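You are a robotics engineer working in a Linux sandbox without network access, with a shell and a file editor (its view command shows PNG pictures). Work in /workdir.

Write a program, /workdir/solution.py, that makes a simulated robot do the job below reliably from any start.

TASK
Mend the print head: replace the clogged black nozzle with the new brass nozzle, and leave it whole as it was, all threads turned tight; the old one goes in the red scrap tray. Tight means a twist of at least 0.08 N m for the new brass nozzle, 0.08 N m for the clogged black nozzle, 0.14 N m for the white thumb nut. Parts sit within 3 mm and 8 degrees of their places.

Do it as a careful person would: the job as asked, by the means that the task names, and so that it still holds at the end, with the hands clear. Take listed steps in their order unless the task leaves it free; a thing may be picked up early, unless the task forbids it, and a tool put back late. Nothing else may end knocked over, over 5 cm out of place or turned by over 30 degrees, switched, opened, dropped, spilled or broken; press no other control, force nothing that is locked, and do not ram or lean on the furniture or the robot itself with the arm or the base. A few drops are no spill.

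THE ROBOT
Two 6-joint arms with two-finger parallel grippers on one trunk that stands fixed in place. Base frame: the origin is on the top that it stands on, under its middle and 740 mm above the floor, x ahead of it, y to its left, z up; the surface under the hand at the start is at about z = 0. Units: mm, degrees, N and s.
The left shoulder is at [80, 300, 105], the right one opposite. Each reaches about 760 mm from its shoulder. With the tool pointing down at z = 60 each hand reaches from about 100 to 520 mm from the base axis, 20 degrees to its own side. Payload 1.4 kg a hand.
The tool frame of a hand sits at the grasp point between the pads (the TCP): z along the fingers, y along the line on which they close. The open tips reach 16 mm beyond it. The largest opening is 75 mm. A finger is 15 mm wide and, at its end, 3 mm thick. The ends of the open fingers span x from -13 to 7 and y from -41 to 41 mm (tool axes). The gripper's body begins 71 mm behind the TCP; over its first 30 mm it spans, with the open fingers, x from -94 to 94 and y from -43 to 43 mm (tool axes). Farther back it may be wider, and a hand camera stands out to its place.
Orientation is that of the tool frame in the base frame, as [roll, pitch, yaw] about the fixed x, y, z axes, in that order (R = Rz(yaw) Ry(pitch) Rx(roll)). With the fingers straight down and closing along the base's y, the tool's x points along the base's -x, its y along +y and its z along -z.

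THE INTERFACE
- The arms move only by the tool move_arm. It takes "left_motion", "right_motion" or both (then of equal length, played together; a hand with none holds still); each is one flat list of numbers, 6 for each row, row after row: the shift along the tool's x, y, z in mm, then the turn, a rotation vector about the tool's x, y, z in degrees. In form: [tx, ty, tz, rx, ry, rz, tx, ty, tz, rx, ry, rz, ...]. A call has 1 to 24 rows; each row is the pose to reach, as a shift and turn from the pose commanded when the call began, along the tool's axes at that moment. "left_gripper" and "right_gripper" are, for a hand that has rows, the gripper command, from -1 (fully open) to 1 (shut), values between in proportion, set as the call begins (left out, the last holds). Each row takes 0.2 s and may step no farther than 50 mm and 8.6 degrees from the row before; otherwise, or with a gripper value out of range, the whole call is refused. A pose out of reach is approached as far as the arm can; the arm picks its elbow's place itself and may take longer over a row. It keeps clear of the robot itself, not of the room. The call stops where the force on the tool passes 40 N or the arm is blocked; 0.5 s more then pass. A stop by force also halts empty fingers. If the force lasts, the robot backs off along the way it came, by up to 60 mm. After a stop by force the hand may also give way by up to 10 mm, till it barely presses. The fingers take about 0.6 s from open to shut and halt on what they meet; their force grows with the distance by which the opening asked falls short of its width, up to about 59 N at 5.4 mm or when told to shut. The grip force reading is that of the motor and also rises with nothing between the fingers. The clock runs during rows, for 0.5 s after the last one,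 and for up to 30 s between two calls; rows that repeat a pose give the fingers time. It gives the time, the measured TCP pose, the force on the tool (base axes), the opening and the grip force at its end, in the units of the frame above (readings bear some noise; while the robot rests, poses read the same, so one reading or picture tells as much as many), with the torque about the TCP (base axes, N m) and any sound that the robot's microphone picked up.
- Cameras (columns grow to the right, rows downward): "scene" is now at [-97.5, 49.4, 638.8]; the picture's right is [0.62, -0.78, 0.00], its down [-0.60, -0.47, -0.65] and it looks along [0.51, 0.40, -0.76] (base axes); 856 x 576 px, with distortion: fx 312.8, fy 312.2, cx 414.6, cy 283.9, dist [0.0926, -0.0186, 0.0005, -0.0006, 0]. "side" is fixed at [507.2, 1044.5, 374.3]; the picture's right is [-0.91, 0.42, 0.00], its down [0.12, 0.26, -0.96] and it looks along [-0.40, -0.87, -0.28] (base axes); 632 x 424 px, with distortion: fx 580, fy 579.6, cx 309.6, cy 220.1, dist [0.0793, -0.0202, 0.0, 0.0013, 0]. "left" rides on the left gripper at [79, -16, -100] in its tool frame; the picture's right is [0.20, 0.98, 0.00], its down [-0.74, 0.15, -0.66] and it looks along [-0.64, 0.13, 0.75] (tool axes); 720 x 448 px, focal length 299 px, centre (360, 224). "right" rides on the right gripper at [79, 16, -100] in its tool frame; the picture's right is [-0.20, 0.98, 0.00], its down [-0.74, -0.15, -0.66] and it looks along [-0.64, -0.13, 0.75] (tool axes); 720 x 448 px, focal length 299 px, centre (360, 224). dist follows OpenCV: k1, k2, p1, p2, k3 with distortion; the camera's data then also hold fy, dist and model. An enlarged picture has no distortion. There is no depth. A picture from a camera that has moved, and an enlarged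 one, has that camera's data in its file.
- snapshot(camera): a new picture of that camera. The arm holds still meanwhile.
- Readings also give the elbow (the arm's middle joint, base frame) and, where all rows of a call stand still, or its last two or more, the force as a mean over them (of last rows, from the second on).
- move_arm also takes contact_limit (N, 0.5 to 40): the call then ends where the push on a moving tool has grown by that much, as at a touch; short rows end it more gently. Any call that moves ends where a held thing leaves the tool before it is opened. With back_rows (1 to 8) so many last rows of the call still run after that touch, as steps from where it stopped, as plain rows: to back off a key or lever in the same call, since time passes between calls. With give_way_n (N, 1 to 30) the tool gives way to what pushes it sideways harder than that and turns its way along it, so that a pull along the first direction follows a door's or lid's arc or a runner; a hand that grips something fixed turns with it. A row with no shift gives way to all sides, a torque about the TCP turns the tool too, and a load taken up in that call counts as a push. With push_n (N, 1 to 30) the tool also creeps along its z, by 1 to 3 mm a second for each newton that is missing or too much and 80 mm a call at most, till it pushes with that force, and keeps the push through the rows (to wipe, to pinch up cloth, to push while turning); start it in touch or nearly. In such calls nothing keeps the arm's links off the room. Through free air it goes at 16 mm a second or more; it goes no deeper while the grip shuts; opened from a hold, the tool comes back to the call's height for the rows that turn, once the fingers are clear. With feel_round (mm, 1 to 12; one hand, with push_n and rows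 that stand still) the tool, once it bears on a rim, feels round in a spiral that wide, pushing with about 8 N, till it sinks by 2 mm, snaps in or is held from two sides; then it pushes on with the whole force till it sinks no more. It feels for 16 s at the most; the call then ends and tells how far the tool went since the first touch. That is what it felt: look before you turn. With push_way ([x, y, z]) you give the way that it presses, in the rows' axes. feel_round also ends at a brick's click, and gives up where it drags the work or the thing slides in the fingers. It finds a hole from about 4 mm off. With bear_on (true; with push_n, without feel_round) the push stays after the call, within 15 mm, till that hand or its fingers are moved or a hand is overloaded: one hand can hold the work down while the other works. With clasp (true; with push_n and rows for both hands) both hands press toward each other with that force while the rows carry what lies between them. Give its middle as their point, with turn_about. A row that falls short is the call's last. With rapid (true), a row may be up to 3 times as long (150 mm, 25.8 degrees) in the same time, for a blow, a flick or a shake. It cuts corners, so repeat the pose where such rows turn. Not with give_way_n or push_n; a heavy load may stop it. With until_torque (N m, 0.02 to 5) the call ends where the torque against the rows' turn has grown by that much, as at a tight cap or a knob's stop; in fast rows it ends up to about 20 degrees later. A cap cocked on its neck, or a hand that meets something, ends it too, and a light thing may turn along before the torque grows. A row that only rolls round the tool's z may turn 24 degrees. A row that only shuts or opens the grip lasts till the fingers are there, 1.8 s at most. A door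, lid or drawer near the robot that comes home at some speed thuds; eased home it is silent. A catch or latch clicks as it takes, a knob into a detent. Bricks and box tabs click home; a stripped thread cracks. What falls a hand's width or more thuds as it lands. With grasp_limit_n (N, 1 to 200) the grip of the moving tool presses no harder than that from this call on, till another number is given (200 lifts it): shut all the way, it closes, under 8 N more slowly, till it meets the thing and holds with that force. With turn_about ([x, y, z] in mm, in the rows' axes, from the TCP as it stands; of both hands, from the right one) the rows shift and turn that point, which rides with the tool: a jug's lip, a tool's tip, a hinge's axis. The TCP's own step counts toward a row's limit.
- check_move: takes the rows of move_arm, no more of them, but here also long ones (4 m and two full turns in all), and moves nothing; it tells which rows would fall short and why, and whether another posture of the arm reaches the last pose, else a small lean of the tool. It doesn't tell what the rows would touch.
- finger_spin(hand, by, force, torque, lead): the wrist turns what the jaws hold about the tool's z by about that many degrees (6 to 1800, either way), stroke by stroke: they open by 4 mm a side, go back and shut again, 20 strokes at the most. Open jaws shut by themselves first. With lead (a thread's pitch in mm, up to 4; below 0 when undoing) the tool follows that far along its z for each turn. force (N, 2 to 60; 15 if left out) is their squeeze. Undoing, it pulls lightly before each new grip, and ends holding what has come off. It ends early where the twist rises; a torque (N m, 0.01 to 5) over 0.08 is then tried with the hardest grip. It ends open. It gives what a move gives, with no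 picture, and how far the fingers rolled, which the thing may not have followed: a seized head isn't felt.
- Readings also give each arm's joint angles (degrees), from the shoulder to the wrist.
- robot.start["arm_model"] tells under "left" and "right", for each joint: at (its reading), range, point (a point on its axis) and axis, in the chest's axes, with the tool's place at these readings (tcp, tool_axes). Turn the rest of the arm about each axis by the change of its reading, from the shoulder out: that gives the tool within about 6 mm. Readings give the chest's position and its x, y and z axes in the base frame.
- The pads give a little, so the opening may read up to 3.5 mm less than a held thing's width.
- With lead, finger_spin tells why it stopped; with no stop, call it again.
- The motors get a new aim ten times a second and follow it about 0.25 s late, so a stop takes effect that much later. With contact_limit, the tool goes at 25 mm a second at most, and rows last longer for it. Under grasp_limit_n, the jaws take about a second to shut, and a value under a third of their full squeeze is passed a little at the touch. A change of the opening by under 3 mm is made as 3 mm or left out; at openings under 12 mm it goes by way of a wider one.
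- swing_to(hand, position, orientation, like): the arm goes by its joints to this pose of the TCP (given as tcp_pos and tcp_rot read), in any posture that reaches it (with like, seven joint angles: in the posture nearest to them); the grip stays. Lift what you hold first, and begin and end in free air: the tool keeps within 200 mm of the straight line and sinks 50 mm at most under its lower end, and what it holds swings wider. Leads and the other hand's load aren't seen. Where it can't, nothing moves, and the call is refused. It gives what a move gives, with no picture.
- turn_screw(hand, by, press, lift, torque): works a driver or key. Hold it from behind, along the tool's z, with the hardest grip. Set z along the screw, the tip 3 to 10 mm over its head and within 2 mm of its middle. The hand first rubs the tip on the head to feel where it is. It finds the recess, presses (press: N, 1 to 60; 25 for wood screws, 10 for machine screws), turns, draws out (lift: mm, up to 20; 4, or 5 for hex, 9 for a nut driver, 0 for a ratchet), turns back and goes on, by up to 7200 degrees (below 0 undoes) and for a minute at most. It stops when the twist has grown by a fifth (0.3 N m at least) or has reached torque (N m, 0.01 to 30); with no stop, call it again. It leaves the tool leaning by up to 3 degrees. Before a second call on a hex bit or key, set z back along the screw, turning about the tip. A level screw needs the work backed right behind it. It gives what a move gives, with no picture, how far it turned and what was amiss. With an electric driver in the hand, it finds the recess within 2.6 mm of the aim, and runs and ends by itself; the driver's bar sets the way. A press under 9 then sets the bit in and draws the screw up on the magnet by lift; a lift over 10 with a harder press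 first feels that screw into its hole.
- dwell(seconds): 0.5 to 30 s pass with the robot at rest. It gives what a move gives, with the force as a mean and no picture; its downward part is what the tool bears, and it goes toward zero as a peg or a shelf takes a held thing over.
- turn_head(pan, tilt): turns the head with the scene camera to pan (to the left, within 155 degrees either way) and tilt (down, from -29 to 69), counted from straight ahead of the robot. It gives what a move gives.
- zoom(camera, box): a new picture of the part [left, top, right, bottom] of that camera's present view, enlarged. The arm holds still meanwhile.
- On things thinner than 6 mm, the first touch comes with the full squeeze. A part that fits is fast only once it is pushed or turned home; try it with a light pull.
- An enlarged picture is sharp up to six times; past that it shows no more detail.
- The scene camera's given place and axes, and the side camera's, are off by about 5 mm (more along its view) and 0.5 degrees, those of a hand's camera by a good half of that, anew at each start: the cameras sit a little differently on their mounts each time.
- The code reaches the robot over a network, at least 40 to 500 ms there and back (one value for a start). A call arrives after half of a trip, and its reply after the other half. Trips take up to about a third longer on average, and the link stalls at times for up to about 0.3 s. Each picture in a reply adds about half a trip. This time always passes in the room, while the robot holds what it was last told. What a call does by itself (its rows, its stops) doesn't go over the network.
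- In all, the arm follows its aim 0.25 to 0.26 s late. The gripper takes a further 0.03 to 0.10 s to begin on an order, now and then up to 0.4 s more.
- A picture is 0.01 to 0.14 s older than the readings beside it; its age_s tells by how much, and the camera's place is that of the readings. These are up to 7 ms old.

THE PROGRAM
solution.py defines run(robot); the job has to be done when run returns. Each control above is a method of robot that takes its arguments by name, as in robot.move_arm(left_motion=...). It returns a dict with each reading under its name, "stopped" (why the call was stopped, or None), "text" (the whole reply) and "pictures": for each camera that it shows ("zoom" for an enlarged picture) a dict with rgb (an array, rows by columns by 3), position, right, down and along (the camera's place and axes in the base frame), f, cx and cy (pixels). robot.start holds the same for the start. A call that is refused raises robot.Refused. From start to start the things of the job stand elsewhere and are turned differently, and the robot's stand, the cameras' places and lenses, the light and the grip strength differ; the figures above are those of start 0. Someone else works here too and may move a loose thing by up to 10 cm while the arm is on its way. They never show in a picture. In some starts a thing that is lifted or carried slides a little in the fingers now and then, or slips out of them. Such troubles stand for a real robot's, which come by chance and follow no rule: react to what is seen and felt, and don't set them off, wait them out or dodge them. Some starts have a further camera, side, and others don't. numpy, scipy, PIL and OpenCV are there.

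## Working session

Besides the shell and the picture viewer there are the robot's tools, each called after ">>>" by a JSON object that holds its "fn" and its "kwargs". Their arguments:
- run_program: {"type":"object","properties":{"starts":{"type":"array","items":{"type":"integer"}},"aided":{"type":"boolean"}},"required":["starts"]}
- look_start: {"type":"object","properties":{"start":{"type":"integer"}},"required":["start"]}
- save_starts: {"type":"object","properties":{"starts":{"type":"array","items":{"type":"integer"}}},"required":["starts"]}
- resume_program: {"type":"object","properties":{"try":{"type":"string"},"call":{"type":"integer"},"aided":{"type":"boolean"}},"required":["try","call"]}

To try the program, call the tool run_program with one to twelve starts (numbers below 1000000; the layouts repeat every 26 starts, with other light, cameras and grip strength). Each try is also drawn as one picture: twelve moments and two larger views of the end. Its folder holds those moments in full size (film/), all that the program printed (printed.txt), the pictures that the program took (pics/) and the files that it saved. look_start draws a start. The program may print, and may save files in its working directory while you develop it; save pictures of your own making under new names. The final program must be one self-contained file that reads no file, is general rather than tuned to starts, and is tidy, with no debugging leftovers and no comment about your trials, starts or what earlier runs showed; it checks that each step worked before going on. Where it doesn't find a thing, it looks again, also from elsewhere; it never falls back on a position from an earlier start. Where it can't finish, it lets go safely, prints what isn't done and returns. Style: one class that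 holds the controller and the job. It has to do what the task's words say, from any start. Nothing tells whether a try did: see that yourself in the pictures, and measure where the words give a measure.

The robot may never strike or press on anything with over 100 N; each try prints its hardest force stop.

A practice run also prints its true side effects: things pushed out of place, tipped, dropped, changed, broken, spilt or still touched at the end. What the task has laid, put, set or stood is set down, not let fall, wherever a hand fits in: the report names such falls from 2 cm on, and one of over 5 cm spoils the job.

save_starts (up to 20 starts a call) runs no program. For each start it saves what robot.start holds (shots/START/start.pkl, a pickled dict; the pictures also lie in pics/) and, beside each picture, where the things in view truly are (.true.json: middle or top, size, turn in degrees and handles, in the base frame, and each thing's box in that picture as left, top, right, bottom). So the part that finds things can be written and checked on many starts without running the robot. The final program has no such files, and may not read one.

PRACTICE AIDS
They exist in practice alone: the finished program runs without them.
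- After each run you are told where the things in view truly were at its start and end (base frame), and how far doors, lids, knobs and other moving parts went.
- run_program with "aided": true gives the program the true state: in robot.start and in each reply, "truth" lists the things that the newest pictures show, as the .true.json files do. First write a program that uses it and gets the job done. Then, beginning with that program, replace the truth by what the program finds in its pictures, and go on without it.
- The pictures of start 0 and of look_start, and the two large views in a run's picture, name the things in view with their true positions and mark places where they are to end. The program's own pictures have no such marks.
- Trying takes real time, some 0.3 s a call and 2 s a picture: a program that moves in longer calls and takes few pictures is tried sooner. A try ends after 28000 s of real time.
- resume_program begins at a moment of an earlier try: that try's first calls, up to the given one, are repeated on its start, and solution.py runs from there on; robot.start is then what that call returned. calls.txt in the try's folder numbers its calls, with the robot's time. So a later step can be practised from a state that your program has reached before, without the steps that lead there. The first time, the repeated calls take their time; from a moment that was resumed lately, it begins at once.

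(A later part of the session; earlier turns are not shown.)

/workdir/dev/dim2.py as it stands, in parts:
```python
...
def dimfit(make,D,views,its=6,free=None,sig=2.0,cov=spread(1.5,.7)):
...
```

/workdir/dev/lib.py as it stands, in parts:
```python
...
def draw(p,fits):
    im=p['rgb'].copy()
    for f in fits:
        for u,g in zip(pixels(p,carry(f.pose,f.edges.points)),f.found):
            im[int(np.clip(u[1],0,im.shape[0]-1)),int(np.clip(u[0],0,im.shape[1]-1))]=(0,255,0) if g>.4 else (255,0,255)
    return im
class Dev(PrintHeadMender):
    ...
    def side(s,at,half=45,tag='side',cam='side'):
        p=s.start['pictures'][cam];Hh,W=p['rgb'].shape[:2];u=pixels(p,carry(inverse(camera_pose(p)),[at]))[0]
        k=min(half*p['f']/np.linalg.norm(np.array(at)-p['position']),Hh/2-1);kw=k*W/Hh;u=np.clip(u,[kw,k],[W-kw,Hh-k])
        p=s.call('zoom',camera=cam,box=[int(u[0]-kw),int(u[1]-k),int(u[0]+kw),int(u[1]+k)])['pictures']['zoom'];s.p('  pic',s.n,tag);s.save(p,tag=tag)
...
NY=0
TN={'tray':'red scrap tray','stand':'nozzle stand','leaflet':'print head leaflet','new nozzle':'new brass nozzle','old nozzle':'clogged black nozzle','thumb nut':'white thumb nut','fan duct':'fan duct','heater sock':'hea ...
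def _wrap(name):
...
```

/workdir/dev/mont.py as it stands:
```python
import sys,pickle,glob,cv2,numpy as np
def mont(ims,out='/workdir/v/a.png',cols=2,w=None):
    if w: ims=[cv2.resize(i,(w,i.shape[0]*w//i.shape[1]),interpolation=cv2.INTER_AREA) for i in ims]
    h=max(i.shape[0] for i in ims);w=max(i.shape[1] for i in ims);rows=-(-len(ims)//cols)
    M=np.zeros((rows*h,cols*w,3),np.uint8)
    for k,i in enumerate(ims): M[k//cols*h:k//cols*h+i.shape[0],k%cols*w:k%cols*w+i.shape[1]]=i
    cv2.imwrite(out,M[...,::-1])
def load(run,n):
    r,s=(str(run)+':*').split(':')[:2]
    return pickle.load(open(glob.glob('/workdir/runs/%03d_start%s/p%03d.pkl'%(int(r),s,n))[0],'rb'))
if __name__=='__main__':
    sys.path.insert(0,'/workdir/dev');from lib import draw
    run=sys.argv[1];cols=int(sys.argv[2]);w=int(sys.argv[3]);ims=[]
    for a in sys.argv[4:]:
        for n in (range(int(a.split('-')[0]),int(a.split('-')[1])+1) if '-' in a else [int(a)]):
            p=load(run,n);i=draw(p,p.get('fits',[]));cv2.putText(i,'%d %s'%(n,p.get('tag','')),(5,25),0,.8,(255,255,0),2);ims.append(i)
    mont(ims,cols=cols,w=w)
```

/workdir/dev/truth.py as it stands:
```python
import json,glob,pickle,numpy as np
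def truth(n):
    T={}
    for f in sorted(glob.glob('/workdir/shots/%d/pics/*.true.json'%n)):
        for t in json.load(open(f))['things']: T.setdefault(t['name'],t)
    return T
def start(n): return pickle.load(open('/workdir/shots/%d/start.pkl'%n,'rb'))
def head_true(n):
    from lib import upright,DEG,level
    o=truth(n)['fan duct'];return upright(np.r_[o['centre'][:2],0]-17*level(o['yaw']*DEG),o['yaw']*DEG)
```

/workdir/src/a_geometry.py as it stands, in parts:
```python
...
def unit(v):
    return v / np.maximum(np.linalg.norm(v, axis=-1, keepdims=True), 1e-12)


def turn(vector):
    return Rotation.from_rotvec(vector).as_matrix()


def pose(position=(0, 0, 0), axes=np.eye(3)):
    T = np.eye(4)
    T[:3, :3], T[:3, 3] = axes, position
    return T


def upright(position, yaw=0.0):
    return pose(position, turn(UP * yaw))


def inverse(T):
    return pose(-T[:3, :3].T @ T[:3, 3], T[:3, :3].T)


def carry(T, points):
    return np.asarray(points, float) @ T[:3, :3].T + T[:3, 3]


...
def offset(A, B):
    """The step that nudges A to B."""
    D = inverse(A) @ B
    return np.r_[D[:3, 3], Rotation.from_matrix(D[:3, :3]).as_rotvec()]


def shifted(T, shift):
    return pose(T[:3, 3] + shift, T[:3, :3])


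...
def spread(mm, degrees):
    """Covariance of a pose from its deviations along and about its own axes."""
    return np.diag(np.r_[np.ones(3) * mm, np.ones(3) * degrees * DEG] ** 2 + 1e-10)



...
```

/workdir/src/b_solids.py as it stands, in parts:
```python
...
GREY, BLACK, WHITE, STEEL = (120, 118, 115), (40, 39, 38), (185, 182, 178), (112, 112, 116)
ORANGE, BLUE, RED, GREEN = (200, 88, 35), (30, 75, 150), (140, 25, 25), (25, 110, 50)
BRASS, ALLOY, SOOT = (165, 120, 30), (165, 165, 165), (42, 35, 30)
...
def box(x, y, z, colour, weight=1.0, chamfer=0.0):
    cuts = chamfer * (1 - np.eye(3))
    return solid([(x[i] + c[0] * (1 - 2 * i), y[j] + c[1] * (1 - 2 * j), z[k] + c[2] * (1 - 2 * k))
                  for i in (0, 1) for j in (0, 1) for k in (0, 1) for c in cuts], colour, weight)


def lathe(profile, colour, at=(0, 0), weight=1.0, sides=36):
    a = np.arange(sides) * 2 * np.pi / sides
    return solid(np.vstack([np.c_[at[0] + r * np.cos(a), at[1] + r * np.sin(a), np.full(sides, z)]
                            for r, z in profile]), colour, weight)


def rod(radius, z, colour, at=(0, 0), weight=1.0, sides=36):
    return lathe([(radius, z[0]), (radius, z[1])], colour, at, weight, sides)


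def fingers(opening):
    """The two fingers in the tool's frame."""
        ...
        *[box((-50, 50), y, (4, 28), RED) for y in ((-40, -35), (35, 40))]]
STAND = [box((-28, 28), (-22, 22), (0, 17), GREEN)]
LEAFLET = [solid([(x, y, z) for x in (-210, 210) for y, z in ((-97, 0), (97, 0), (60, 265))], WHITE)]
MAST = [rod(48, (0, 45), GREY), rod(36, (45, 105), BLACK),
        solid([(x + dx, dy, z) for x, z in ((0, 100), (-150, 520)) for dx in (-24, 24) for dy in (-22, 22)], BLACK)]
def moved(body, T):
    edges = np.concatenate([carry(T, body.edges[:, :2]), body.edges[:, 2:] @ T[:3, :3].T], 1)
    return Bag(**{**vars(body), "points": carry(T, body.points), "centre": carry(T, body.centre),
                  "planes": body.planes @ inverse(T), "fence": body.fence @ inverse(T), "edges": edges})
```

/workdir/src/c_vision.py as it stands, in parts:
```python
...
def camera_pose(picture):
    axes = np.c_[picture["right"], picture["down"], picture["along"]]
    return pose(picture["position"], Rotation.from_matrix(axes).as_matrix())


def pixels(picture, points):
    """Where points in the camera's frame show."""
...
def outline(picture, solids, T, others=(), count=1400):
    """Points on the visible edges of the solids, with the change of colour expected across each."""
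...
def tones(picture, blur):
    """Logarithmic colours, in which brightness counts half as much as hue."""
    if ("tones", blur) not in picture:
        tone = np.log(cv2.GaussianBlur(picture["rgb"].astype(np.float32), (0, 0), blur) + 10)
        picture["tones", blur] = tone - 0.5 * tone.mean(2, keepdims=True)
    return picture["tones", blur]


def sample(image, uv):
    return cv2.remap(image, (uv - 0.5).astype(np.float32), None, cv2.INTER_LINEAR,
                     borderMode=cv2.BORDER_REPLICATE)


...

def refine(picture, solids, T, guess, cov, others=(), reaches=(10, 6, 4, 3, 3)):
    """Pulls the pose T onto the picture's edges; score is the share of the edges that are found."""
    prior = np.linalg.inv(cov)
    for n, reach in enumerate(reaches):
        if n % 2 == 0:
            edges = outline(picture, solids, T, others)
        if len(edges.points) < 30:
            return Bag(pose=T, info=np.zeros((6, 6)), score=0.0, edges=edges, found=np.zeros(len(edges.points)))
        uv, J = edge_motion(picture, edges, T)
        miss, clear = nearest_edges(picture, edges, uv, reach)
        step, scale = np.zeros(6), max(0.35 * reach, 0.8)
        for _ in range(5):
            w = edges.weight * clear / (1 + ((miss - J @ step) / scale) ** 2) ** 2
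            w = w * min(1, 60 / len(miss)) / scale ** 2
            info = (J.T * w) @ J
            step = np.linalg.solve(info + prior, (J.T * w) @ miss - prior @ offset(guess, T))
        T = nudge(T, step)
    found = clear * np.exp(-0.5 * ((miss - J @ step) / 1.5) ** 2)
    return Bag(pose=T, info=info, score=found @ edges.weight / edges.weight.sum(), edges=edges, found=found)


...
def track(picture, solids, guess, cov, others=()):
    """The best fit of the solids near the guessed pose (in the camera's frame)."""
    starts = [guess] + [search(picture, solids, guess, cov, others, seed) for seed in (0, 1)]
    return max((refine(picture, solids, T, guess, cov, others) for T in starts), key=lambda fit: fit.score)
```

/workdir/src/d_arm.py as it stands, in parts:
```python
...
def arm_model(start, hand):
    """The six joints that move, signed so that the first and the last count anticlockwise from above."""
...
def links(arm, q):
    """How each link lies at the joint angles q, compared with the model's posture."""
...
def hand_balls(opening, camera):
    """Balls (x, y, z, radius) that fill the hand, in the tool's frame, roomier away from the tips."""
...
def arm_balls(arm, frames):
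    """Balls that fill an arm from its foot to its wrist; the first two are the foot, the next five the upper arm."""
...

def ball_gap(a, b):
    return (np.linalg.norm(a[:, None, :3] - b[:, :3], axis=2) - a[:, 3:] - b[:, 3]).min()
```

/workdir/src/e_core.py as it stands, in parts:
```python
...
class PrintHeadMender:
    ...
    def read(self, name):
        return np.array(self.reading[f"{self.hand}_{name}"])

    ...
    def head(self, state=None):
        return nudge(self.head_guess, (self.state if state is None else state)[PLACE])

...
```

View /workdir/v/a.png

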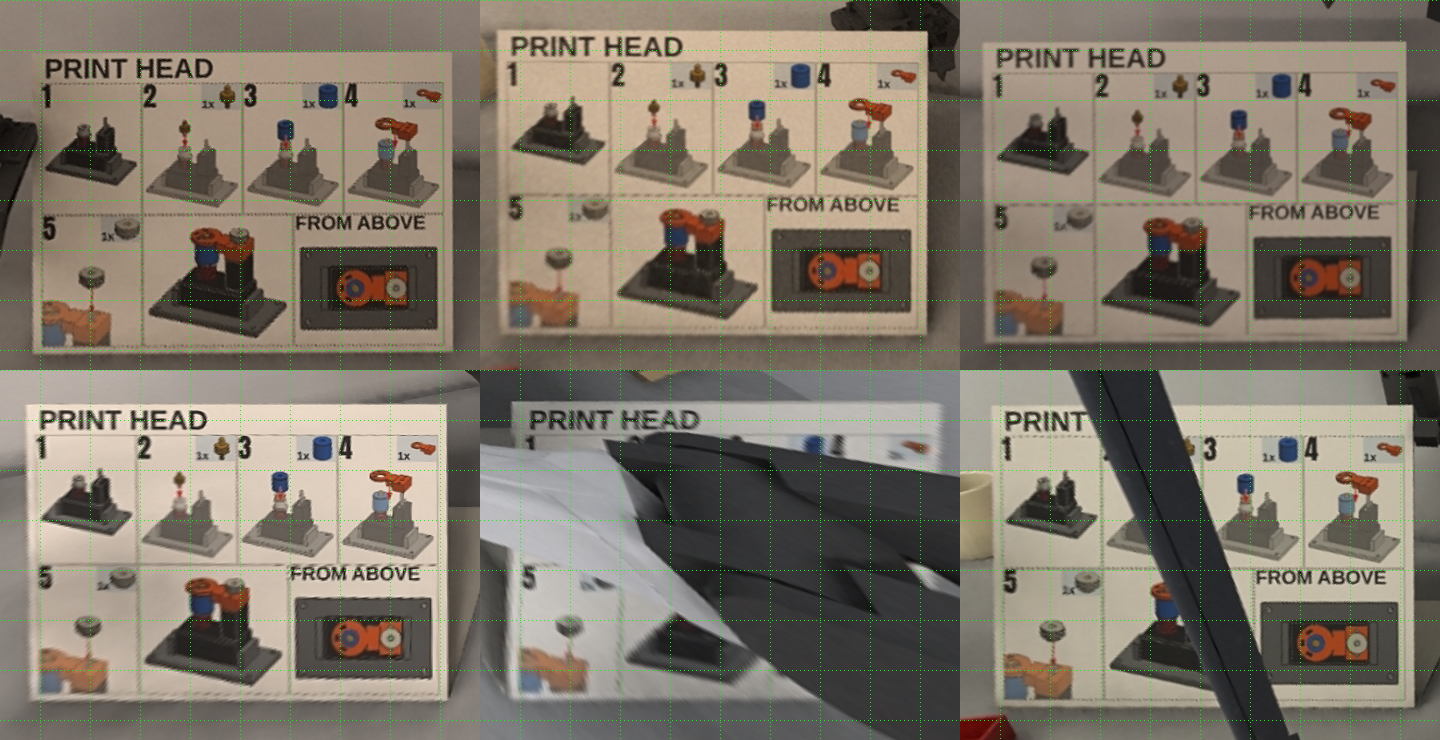

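```bash
cd /workdir; cat > /tmp/l.py <<'E'
import sys;sys.path.insert(0,'/workdir/dev')
from lib import *
from truth import *
p=start(13)['pictures']['scene'];t=truth(13)['print head leaflet'];T=inverse(camera_pose(p))@upright(t['centre'][:2]+[0],t['yaw']*DEG)
u,v=np.meshgrid(np.arange(-240,240.),np.arange(340,-30,-1.));d=unit(np.array([0,157,265.]))
P=np.stack([u,-97+v*d[1],v*d[2]],-1);im=sample(p['rgb'],pixels(p,carry(T,P)))[34:331,27:447].astype(np.float32).mean(2)
g=cv2.resize(im,(21,15),interpolation=cv2.INTER_AREA);g=np.clip(np.round((g-g.min())/(np.percentile(g,92)-g.min())*9),0,9).astype(int)
rows=[''.join(map(str,r)) for r in g]
txt='LEAFLET_PRINT = np.array([list(map(int, row)) for row in """\n'+'\n'.join('    '+' '.join(rows[i:i+5]) for i in range(0,15,5))+'""".split()])\n'
print(txt)
s=open('/workdir/src/b_solids.py').read()
s=s.replace("MAST = [","# The leaflet's face in squares of 20 mm, row by row from the top: 0 is black and 9 is bare paper.\n"+txt+"MAST = [")
s=s.replace("STAND = [box((-28, 28), (-22, 22), (0, 17), GREEN)]","STAND = [rod(38, (0, 17), GREEN, sides=12)]")
open('/workdir/src/b_solids.py','w').write(s)
E
python3 /tmp/l.py
python3 - <<'E'
s=open('/workdir/src/c_vision.py').read()
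s=s.replace("others=(), reaches=(10, 6, 4, 3, 3)):","others=(), reaches=(10, 6, 4, 3, 3), count=1400):").replace("edges = outline(picture, solids, T, others)\n","edges = outline(picture, solids, T, others, count)\n")
s+='''

def recognise(picture, solids, guesses, others=()):
    """The best fit of the solids from rough guesses, given as (pose, covariance)."""
    small = {**{key: picture[key] / 4 for key in ("f", "cx", "cy")},
             "rgb": cv2.resize(picture["rgb"], None, fx=0.25, fy=0.25, interpolation=cv2.INTER_AREA)}
    rough = [(refine(small, solids, T, T, cov, others, (9, 6, 4, 3), 300), cov) for T, cov in guesses]
    rough.sort(key=lambda pair: -pair[0].score)
    return max((track(picture, solids, fit.pose, cov / 4, others) for fit, cov in rough[:3]), key=lambda fit: fit.score)


def blobs(picture, colour):
    """Patches of about this colour, as (ray in the camera's frame, solid angle, how well the colour matches)."""
    tone, size = tones(picture, 0.8), picture["rgb"].shape[1::-1]
    ground = {"rgb": cv2.resize(cv2.medianBlur(picture["rgb"][::8, ::8].copy(), 31), size)}
    want = np.log((np.array(colour) + 10.0) / (np.array(GREY) + 10.0))
    tone = tone - tones(ground, 4)
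    if np.ptp(want) > 0.5:
        want, tone = want - want.mean(), tone - tone.mean(2, keepdims=True)
    else:
        want = want / 2
    along = tone @ unit(want)
    match = (along - 1.5 * np.linalg.norm(tone - along[..., None] * unit(want), axis=2)) / np.linalg.norm(want)
    _, labels, stats, centres = cv2.connectedComponentsWithStats((match > 0.3).astype(np.uint8))
    found = []
    for k in np.flatnonzero(stats[1:, 4] >= 6) + 1:
        ray = np.array([0.0, 0.0, 1.0])
        for _ in range(6):
            ray[:2] += (centres[k] + 0.5 - pixels(picture, 100 * ray)) / picture["f"] * 0.9
        found.append((unit(ray), stats[k, 4] / picture["f"] ** 2 * unit(ray)[2] ** 3, match[labels == k].mean()))
    return found


def unhidden(picture, balls):
    """A mask of the pixels that none of the balls (in the base frame) can hide."""
    mask, X = np.ones(picture["rgb"].shape[:2], np.float32), carry(inverse(camera_pose(picture)), balls[:, :3])
    for x, (u, v), radius in zip(X, pixels(picture, X), balls[:, 3]):
        if x[2] > radius + 15:
            cv2.circle(mask, (int(u), int(v)), int(picture["f"] * radius / x[2] / unit(x)[2] ** 0.5), 0, -1)
    mask[[0, -1]] = mask[:, [0, -1]] = 0
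    return mask


def find_leaflet(pictures, head, balls):
    """Searches behind the print head for the leaflet's print; gives its pose and the weight of the evidence."""
    across, up = np.meshgrid(np.arange(-200, 201, 20), np.arange(290, 0, -20))
    face, ink = np.c_[across.ravel(), -97 + 0.51 * up.ravel(), 0.86 * up.ravel()], LEAFLET_PRINT.ravel()

    def evidence(places):
        turns = head[:3, :3] @ turn(places[:, 2:] * UP)
        points = face @ turns.transpose(0, 2, 1) + carry(head, places * [1, 1, 0])[:, None]
        total = 0
        for picture in pictures:
            X = carry(inverse(camera_pose(picture)), points)
            uv, blur = pixels(picture, X), 6 * picture["f"] / max(np.linalg.norm(X.mean((0, 1))), 200)
            facing = ((picture["position"] - points[:, 0]) * (turns @ [0, -0.86, 0.51])).sum(1) > 20
            w = sample(unhidden(picture, balls), uv) * (X[..., 2] > 50) * facing[:, None] + 1e-6
            grey = sample(cv2.GaussianBlur(picture["rgb"].mean(2).astype(np.float32), (0, 0), blur), uv)
            a, b = (v - (w * v).sum(1, keepdims=True) / w.sum(1, keepdims=True) for v in (grey, ink))
            match = (w * a * b).sum(1) / np.sqrt((w * (a * a + 20)).sum(1) * (w * b * b).sum(1))
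            total = total + w.sum(1) * np.maximum(match, 0) ** 4
        return total

    places = np.array(list(product(range(-200, 251, 14), range(130, 381, 14), np.arange(-30, 31, 5) * DEG)))
    for step in (5, 2):
        best = places[np.argsort(-evidence(places))[:6]]
        places = (best[:, None] + np.array(list(product(range(-2, 3), repeat=3))) * [step, step, step / 200]).reshape(-1, 3)
    weights = evidence(places)
    x, y, yaw = places[weights.argmax()]
    return head @ upright((x, y, 0), yaw), weights.max()
'''
open('/workdir/src/c_vision.py','w').write(s)
s=open('/workdir/src/d_arm.py').read()
s=s.replace('''def ball_gap''','''def robot_balls(arm, q, opening, camera):
    """The balls of a hand, then those of its arm, in the base frame."""
    frames, hand = links(arm, q), hand_balls(opening, camera)
    return np.vstack([np.c_[carry(frames[-1] @ arm.tool, hand[:, :3]), hand[:, 3]], arm_balls(arm, frames)])


def ball_gap''')
open('/workdir/src/d_arm.py','w').write(s)
E
cat > /tmp/l.py <<'E'
import sys;sys.path.insert(0,'/workdir/dev')
from lib import *
from truth import *
for n in range(26):
    s=start(n);T=truth(n);H=head_true(n);t0=time.time()
    B=np.vstack([robot_balls(a,a.zero,75,np.array([79,y,-100.])) for h,y in(('left',-16),('right',16)) for a in [arm_model(s,h)]])
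    P=[s['pictures'][k] for k in('scene','left','right')]
    L,w=find_leaflet(P,H,B);t=T['print head leaflet'];e=offset(upright(t['centre'][:2]+[0],t['yaw']*DEG),L)*K
    out=[]
    p=P[0];E=camera_pose(p)
    for name,col,z in(('fan duct',ORANGE,95),('red scrap tray',RED,15),('new brass nozzle',BRASS,9),('nozzle stand',GREEN,10)):
        R=[]
        for ray,a,m in blobs(p,col):
            d=E[:3,:3]@ray;k=(z-E[2,3])/d[2];X=E[:3,3]+k*d
            if k>0 and np.hypot(*X[:2])<750: R.append((X,a*k*k,m))
        if name in T and R:
            X,a,m=min(R,key=lambda r:np.linalg.norm((r[0]-T[name]['centre'])[:2]));dd=np.linalg.norm((X-T[name]['centre'])[:2])
            out.append('%2d: '%len(R)+('d%2d a%4d m%.2f'%(dd,a,m) if dd<60 else '      --      '))
        else: out.append('%2d:               '%len(R))
    print(n,e[[0,1,5]].round(),'w %3d'%w,'%.1fs'%(time.time()-t0),' | '.join(out))
E
python3 /tmp/l.py
```

```text
LEAFLET_PRINT = np.array([list(map(int, row)) for row in """
    867687777999999999999 898897787889997899999 799997898568984689878 998788979999699996699 982178988999589997599
    831148854888448995489 997568533685336863368 888877766688767887679 567646777778866575679 677656772238877777778
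    777677772318842222227 785577730006842233427 667787310013642122327 644487654223753333337 655477777766777777788""".split()])

0 [-12.   3.   0.] w 262 1.1s  9: d 3 a1392 m0.55 |  5: d33 a2137 m0.56 |  3: d 8 a 224 m0.53 |  2:               
1 [-8.  7.  2.] w 282 1.0s  8: d21 a 705 m0.47 |  2:       --       |  2: d 2 a 291 m0.56 |  1: d 5 a1678 m0.40
2 [ 9. -3.  0.] w 211 0.9s  4: d11 a1449 m0.70 |  3: d 9 a9551 m0.71 |  1:       --       |  1: d10 a1398 m0.62
3 [-5.  8.  0.] w 268 1.0s  7: d 5 a1555 m0.62 |  7: d 4 a7614 m0.63 |  5: d 1 a 279 m0.55 |  1: d 3 a1896 m0.47
4 [ -0. -12.   0.] w 242 0.9s 10: d15 a1598 m0.71 |  5: d30 a4172 m0.73 |  4: d11 a 295 m0.54 |  1: d15 a1961 m0.60
5 [15.  5. -2.] w 181 1.0s  7: d 4 a1434 m0.76 |  3: d 5 a9325 m0.62 |  1:       --       |  1: d12 a 555 m0.59
6 [ 3.  2. -0.] w 220 0.9s  6: d 9 a1436 m0.68 |  2: d 8 a9361 m0.67 |  2: d 9 a 246 m0.47 |  0:               
7 [-9.  7.  0.] w 239 0.9s 12: d 3 a1513 m0.54 |  2: d 7 a8655 m0.68 |  3: d 7 a 268 m0.51 |  3:               
8 [15. 15.  0.] w 157 1.0s  6: d 5 a1374 m0.76 |  3: d 8 a9154 m0.72 |  1:       --       |  0:               
9 [-0.  4.  1.] w 300 0.9s 10: d 8 a1536 m0.57 |  2: d 7 a8276 m0.65 |  4: d 3 a 294 m0.54 |  1: d 8 a 619 m0.33
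10 [-4. -0.  0.] w 278 1.1s 10: d 5 a1544 m0.59 |  2: d 3 a8430 m0.66 |  6: d 5 a 285 m0.56 |  0:               
11 [-3. 18. -1.] w 252 0.9s 11: d 6 a1706 m0.73 |  6: d31 a4212 m0.72 |  3: d12 a 293 m0.57 |  1: d10 a2121 m0.57
12 [-8.  6.  1.] w 274 1.0s  8: d20 a 707 m0.49 |  3:       --       |  2: d 3 a 228 m0.59 |  1: d 1 a1504 m0.40
13 [-10.   7.   0.] w 316 0.9s  8: d 6 a1540 m0.60 |  3: d56 a1038 m0.59 |  4: d 7 a 257 m0.47 |  1: d 6 a1907 m0.43
14 [-5. -5.  0.] w 232 1.0s  8: d21 a 744 m0.50 |  2: d22 a2089 m0.55 |  1:       --       |  2: d10 a  31 m0.32
15 [-16.  16.   1.] w 215 0.9s  9: d21 a 696 m0.50 |  3: d23 a3629 m0.63 |  2: d 9 a 249 m0.51 |  1: d11 a 974 m0.36
16 [-8.  6.  1.] w 237 1.1s  8: d14 a 635 m0.44 |  1:       --       |  2: d 3 a 268 m0.53 |  1: d 5 a1294 m0.39
17 [ 3. -6.  1.] w 217 0.9s 10: d10 a1387 m0.74 |  2: d 9 a9080 m0.68 |  3:       --       |  1: d29 a 222 m0.49
18 [ 0. -8. -0.] w 268 1.0s  6: d 8 a1674 m0.58 |  3: d 7 a8021 m0.67 |  3: d22 a 666 m0.44 |  1: d 6 a1784 m0.48
19 [-7.  3. -0.] w 182 0.9s  8: d19 a1582 m0.76 |  4: d18 a9442 m0.74 |  3: d22 a 229 m0.56 |  1: d28 a1545 m0.60
20 [11.  8. -1.] w 239 1.0s 10: d 0 a1508 m0.74 |  2: d 1 a9252 m0.76 |  2: d 3 a 257 m0.60 |  1: d 7 a1053 m0.63
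21 [ 5.  2. -1.] w 250 0.9s  4: d 3 a1363 m0.67 |  3: d 3 a8714 m0.76 |  2: d 1 a 191 m0.50 |  1: d18 a 120 m0.41
22 [ 1.  3. -0.] w 203 0.9s 11: d 8 a1420 m0.74 |  5: d 7 a9017 m0.76 |  1:       --       |  0:               
23 [6. 5. 0.] w 135 0.9s  8: d13 a1427 m0.74 |  3: d 6 a9088 m0.77 |  4: d 9 a 227 m0.54 |  0:               
24 [29. -2. -5.] w  75 0.9s  5: d 5 a1173 m0.65 |  2: d 7 a9021 m0.49 |  2: d 5 a 251 m0.55 |  1: d11 a1243 m0.62
25 [ 4. -8.  1.] w 175 1.1s  7: d11 a1392 m0.75 |  3: d 7 a8975 m0.71 |  2: d 9 a 208 m0.51 |  0:               
```

```bash
cd /workdir; cat > dev/t11.py <<'E'
from dim2 import *
def others(p,solids=None): return [(fingers(p['width']),inverse(p['mount']))]
D=dict(cr=9.1,c0=-5,c1=5,sr=3,s0=-16,nr=3.9,n1=13,tip=17,tr=.6,ch=.6)
def make(D,key):
    d=Bag(**D)
    return [lathe([(d.cr-d.ch,d.c0),(d.cr,d.c0+d.ch),(d.cr,d.c1-d.ch),(d.cr-d.ch,d.c1)],BRASS),lathe([(2.2,d.s0),(d.sr,d.s0+1),(d.sr,-5)],BRASS,sides=20),lathe([(d.nr,5),(d.nr,d.n1),(d.tr,d.tip)],BRASS,sides=20)]
V=[]
for n in (75,76,79,81,85,89,91,95,101,109):
    p=load('23:14',n);V.append([p,p['fits'][0].pose,others(p),0])
D,F=dimfit(make,D,V,7,free=['c0','sr','s0','nr','n1','tip','tr','ch'],cov=spread(1.5,(1,1,.01)))
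ims=[]
for i in (0,3,5,9):
    im=draw(V[i][0],[F[i]]);u=pixels(V[i][0],F[i].pose[:3,3]).astype(int);k=int(24*V[i][0]['f']/F[i].pose[2,3]);ims.append(cv2.resize(cv2.getRectSubPix(im,(2*k,2*k),(float(u[0]),float(u[1]))),(320,320)))
D=dict(x0=-54.3,x1=82,y=40.9,z=9.8,bx0=-27.2,bx1=54.8,by=22.8,bz=42.4,sx=-35.3,sx1=62.7,sy=21.8,sz=30.4,qz=11,qx0=-48,qx1=76,qy=34)
def make(D,key):
    d=Bag(**D)
    return [box((d.x0,d.x1),(-d.y,d.y),(0,d.z),STEEL,.7),box((d.bx0,d.bx1),(-d.by,d.by),(d.z-2.4,d.bz),BLACK,chamfer=2.4),box((d.sx,d.bx0-.3),(-d.sy,d.sy),(d.z,d.sz),STEEL),box((d.bx1+.3,d.sx1),(-d.sy,d.sy),(d.z,d.sz),STEEL),
      *[rod(3.2,(d.z,d.qz),STEEL,(x,y),2,16) for x in(d.qx0,d.qx1) for y in(-d.qy,d.qy)]]+HEAD[4:11]+key
V=[]
for n in (1,2,3,4,32,38,44,50,80,88,90,108):
    p=load('23:14',n);V.append([p,p['fits'][0].pose,others(p),[moved(s,shifted(PARTS[k].seat,UP*h)) for k,h in p['fitted'].items() for s in SHAPES[k]]])
D,F=dimfit(make,D,V,7)
ims+=[cv2.resize(draw(V[i][0],[F[i]]),(640,400)) for i in (1,11)]
a=np.hstack(ims[:4]);b=np.hstack(ims[4:]);cv2.imwrite('/workdir/v/a.png',np.vstack([a,b])[...,::-1])
E
cd dev; python3 t11.py
```

```text
c0=-4.67(0.12) sr=3.00(2.00) s0=-16.00(2.00) nr=3.89(0.02) n1=13.22(0.10) tip=17.28(0.25) tr=0.30(0.08) ch=0.39(0.02)
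scores [0.6  0.58 0.56 0.59 0.61 0.62 0.65 0.62 0.66 0.69]
x0=-54.04(0.18) x1=82.23(0.18) y=40.63(0.09) z=10.41(0.30) bx0=-27.02(0.08) bx1=54.91(0.09) by=22.94(0.03) bz=42.17(0.15) sx=-35.06(0.12) sx1=63.13(0.11) sy=21.67(0.10) sz=29.71(0.26) qz=11.00(2.00) qx0=-48.00(2.00) qx1=76.00(2.00) qy=34.00(2.00)
scores [0.66 0.69 0.67 0.69 0.65 0.71 0.62 0.64 0.66 0.68 0.57 0.56]
```

View /workdir/v/a.png

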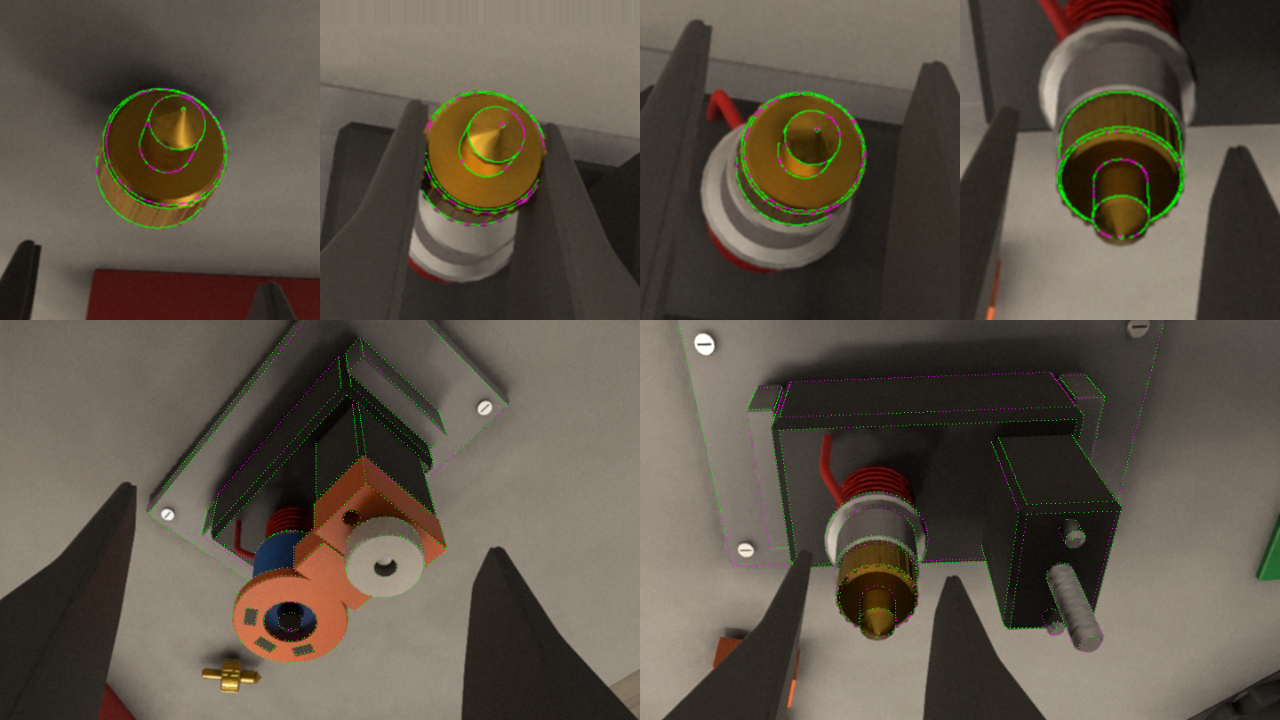

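```bash
cd /workdir; ls; ls src dev runs | head -100; wc -l src/*.py
```

```text
dev
pics
runs
shots
solution.py
src
start0
v
dev:
D.pkl
D2.pkl
__pycache__
dim2.py
dimfit.py
fits.pkl
h.py
kin.py
lg
lib.py
model.py
mont.py
plot.py
t1.py
t10.py
t11.py
t2.py
t3.py
t4.py
t5.py
t6.py
t7.py
t8.py
t9.py
tri.py
truth.py
vis.py

runs:
003_start4
004_start1
005_start1
006_start1
006_start2
007_start1
008_start1
009_start1
010_start1
011_start1
012_start1
013_start1
014_start1
015_start1
016_start1
017_start1
018_start1
019_start1
020_start1
021_start1
022_start1
023_start14
024_start14
025_start14
026_start14

src:
a_geometry.py
b_solids.py
c_vision.py
d_arm.py
e_core.py
f_find.py
g_job.py
   82 src/a_geometry.py
   97 src/b_solids.py
  232 src/c_vision.py
   87 src/d_arm.py
  372 src/e_core.py
   26 src/f_find.py
  285 src/g_job.py
 1181 total
```

```bash
cd /workdir; cat src/a_geometry.py src/b_solids.py
```

```text
from itertools import groupby, product
from types import SimpleNamespace as Bag

import cv2
import numpy as np
from scipy.spatial import ConvexHull
from scipy.spatial.transform import Rotation

DEG = np.pi / 180
UP = np.array([0.0, 0.0, 1.0])


# ---------------------------------------------------------------- poses (4 x 4, mm)

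def unit(v):
    return v / np.maximum(np.linalg.norm(v, axis=-1, keepdims=True), 1e-12)


def turn(vector):
    return Rotation.from_rotvec(vector).as_matrix()


def pose(position=(0, 0, 0), axes=np.eye(3)):
    T = np.eye(4)
    T[:3, :3], T[:3, 3] = axes, position
    return T


def upright(position, yaw=0.0):
    return pose(position, turn(UP * yaw))


def inverse(T):
    return pose(-T[:3, :3].T @ T[:3, 3], T[:3, :3].T)


def carry(T, points):
    return np.asarray(points, float) @ T[:3, :3].T + T[:3, 3]


def nudge(T, step):
    """T shifted by step[:3] and turned by step[3:] in its own axes."""
    return T @ pose(step[:3], turn(step[3:]))


def offset(A, B):
    """The step that nudges A to B."""
    D = inverse(A) @ B
    return np.r_[D[:3, 3], Rotation.from_matrix(D[:3, :3]).as_rotvec()]


def shifted(T, shift):
    return pose(T[:3, 3] + shift, T[:3, :3])


def heading(v):
    return np.arctan2(v[1], v[0])


def level(angle):
    return np.array([np.cos(angle), np.sin(angle), 0.0])


def angle_between(a, b):
    return np.arccos(np.clip(unit(a) @ unit(b), -1, 1))


def pointing_down(position, yaw):
    """Tool pose with the fingers straight down and the camera towards yaw."""
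    return pose(position, np.c_[level(yaw), level(yaw - np.pi / 2), -UP])


def spread(mm, degrees):
    """Covariance of a pose from its deviations along and about its own axes."""
    return np.diag(np.r_[np.ones(3) * mm, np.ones(3) * degrees * DEG] ** 2 + 1e-10)



def within(cov, T):
    """A covariance given in the outer axes, in the axes of the pose T."""
    R = np.kron(np.eye(2), T[:3, :3])
    return R.T @ cov @ R

# ---------------------------------------------------------------- shapes of the things

GREY, BLACK, WHITE, STEEL = (120, 118, 115), (40, 39, 38), (185, 182, 178), (112, 112, 116)
ORANGE, BLUE, RED, GREEN = (200, 88, 35), (30, 75, 150), (140, 25, 25), (25, 110, 50)
BRASS, ALLOY, SOOT = (165, 120, 30), (165, 165, 165), (42, 35, 30)


def solid(points, colour, weight=1.0):
    """A convex body; weight tells how much its edges count in a picture."""
    hull = ConvexHull(np.asarray(points, float))
    normals = hull.equations[:, :3]
    edges = [[*hull.points[np.delete(corners, k)], normals[i], normals[j]]
             for i, (corners, near) in enumerate(zip(hull.simplices, hull.neighbors))
             for k, j in enumerate(near) if j > i and normals[i] @ normals[j] < 0.99999]
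    centre, planes = hull.points.mean(0), np.unique(hull.equations.round(6) + 0.0, axis=0)
    sides = np.vstack([unit(np.array([v for v in product((-1.0, 0, 1), repeat=3) if any(v)])),
                       planes[:8 if len(planes) <= 8 else 0, :3]])
    return Bag(points=hull.points, planes=planes, fence=np.c_[sides, -(hull.points @ sides.T).max(0)],
               edges=np.array(edges), tone=np.log(np.array(colour) + 10.0), weight=weight,
               centre=centre, radius=np.linalg.norm(hull.points - centre, axis=1).max())


def box(x, y, z, colour, weight=1.0, chamfer=0.0):
    cuts = chamfer * (1 - np.eye(3))
    return solid([(x[i] + c[0] * (1 - 2 * i), y[j] + c[1] * (1 - 2 * j), z[k] + c[2] * (1 - 2 * k))
                  for i in (0, 1) for j in (0, 1) for k in (0, 1) for c in cuts], colour, weight)


def lathe(profile, colour, at=(0, 0), weight=1.0, sides=36):
    a = np.arange(sides) * 2 * np.pi / sides
    return solid(np.vstack([np.c_[at[0] + r * np.cos(a), at[1] + r * np.sin(a), np.full(sides, z)]
                            for r, z in profile]), colour, weight)


def rod(radius, z, colour, at=(0, 0), weight=1.0, sides=36):
    return lathe([(radius, z[0]), (radius, z[1])], colour, at, weight, sides)


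def fingers(opening):
    """The two fingers in the tool's frame."""
    pad = [(x, y + thick, z) for thick in (0, 2)
           for x, y, z in ((4.8, -0.3, 13), (-6, -0.3, 13), (4.8, 1.5, -36), (-47.5, 1.5, -36))]
    tip = [(x, y, z) for x, z in ((5.15, 14.3), (6.4, 13), (-5.8, 14.3)) for y in (0.2, 2.55)]
    knee = [(x, y, -12.4) for x in (6.4, -28.2) for y in (0.8, 7)]
    root = [(x, y, -36) for x in (6.4, -46.8) for y in (1.4, 16.6)]
    foot = [(x, y, -70) for x in (6.4, -95) for y in (-2, 26)]
    return [solid([(x, side * (opening / 2 + y), z) for x, y, z in points], BLACK, weight)
            for side in (-1, 1)
            for points, weight in ((pad, 1), (tip + knee, 1), (knee + root, 1), (root + foot, 0))]


# The print head's frame lies on the table under the nozzle, with x towards the stud.
STUD = np.array([42.0, 0.0, 0.0])
HEAD = [box((-54.3, 82), (-40.9, 40.9), (0, 9.8), STEEL, 0.7),
        box((-27.2, 54.8), (-22.8, 22.8), (7.4, 42.4), BLACK, chamfer=2.4),
        box((-35.3, -27.5), (-21.8, 21.8), (9.8, 30.4), STEEL),
        box((55.1, 62.7), (-21.8, 21.8), (9.8, 30.4), STEEL),
        box((31, 53), (-17, 17), (40, 82), BLACK, chamfer=1.5),
        lathe([(3.05, 82), (3.05, 105.6), (2, 107)], ALLOY, STUD, 2, 24),
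        *[lathe([(2.05, 82), (2.05, 87), (1.1, 88)], ALLOY, (42, y), 1, 16) for y in (-12, 12)],
        rod(11, (42.4, 64), RED, weight=0), rod(13, (64, 65.5), ALLOY), 
        lathe([(10, 65.5), (10, 79.3), (9.3, 80)], ALLOY),
        *[rod(3.2, (9.8, 11), STEEL, (x, y), 2, 16) for x in (-48, 76) for y in (-34, 34)]]

# Each part's frame lies at the middle of the place where it is gripped.
NUT = [rod(11, (-4.3, 4.5), GREY), rod(3.15, (3, 4.55), (60, 58, 55), sides=20)]
DUCT = [rod(19, (4, 8), ORANGE, (-42, 0)), rod(8.5, (7, 8.05), (30, 40, 70), (-42, 0)),
        box((-25.1, -11.6), (-12.9, 12.9), (-4.2, 8), ORANGE),
        box((-10.9, 10.9), (-16.9, 16.9), (-8, 8), ORANGE),
        *[rod(r, (7, 8.05), (70, 35, 20), (0, y), sides=16) for r, y in ((2.4, -12), (3.5, 0), (2.4, 12))],
        *[solid(carry(upright((-42, 0, 0), a * DEG),
                      [(x, y, z) for x in (11.4, 14.9) for y in (-3.25, 3.25) for z in (7, 8.05)]), BLACK)
          for a in (120.5, 180, 239.5)]]
SOCK = [rod(14, (-19, 8), BLUE), rod(4.4, (7, 8.05), (15, 20, 35), sides=20)]
NEW_NOZZLE, OLD_NOZZLE = ([lathe([(8.5, -5), (9.1, -4.4), (9.1, 4.4), (8.5, 5)], colour),
                           lathe([(2.2, -16), (3, -15), (3, -5)], colour, sides=20),
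                           lathe([(3.9, 5), (3.9, 13), (0.6, 17)], colour, sides=20)] for colour in (BRASS, SOOT))

TRAY = [box((-55, 55), (-40, 40), (0, 4), RED),
        *[box(x, (-40, 40), (4, 28), RED) for x in ((-55, -50), (50, 55))],
        *[box((-50, 50), y, (4, 28), RED) for y in ((-40, -35), (35, 40))]]
STAND = [rod(38, (0, 17), GREEN, sides=12)]
LEAFLET = [solid([(x, y, z) for x in (-210, 210) for y, z in ((-97, 0), (97, 0), (60, 265))], WHITE)]
# The leaflet's face in squares of 20 mm, row by row from the top: 0 is black and 9 is bare paper.
LEAFLET_PRINT = np.array([list(map(int, row)) for row in """
    867687777999999999999 898897787889997899999 799997898568984689878 998788979999699996699 982178988999589997599
    831148854888448995489 997568533685336863368 888877766688767887679 567646777778866575679 677656772238877777778
    777677772318842222227 785577730006842233427 667787310013642122327 644487654223753333337 655477777766777777788""".split()])
MAST = [rod(48, (0, 45), GREY), rod(36, (45, 105), BLACK),
        solid([(x + dx, dy, z) for x, z in ((0, 100), (-150, 520)) for dx in (-24, 24) for dy in (-22, 22)], BLACK)]


def moved(body, T):
    edges = np.concatenate([carry(T, body.edges[:, :2]), body.edges[:, 2:] @ T[:3, :3].T], 1)
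    return Bag(**{**vars(body), "points": carry(T, body.points), "centre": carry(T, body.centre),
                  "planes": body.planes @ inverse(T), "fence": body.fence @ inverse(T), "edges": edges})
```

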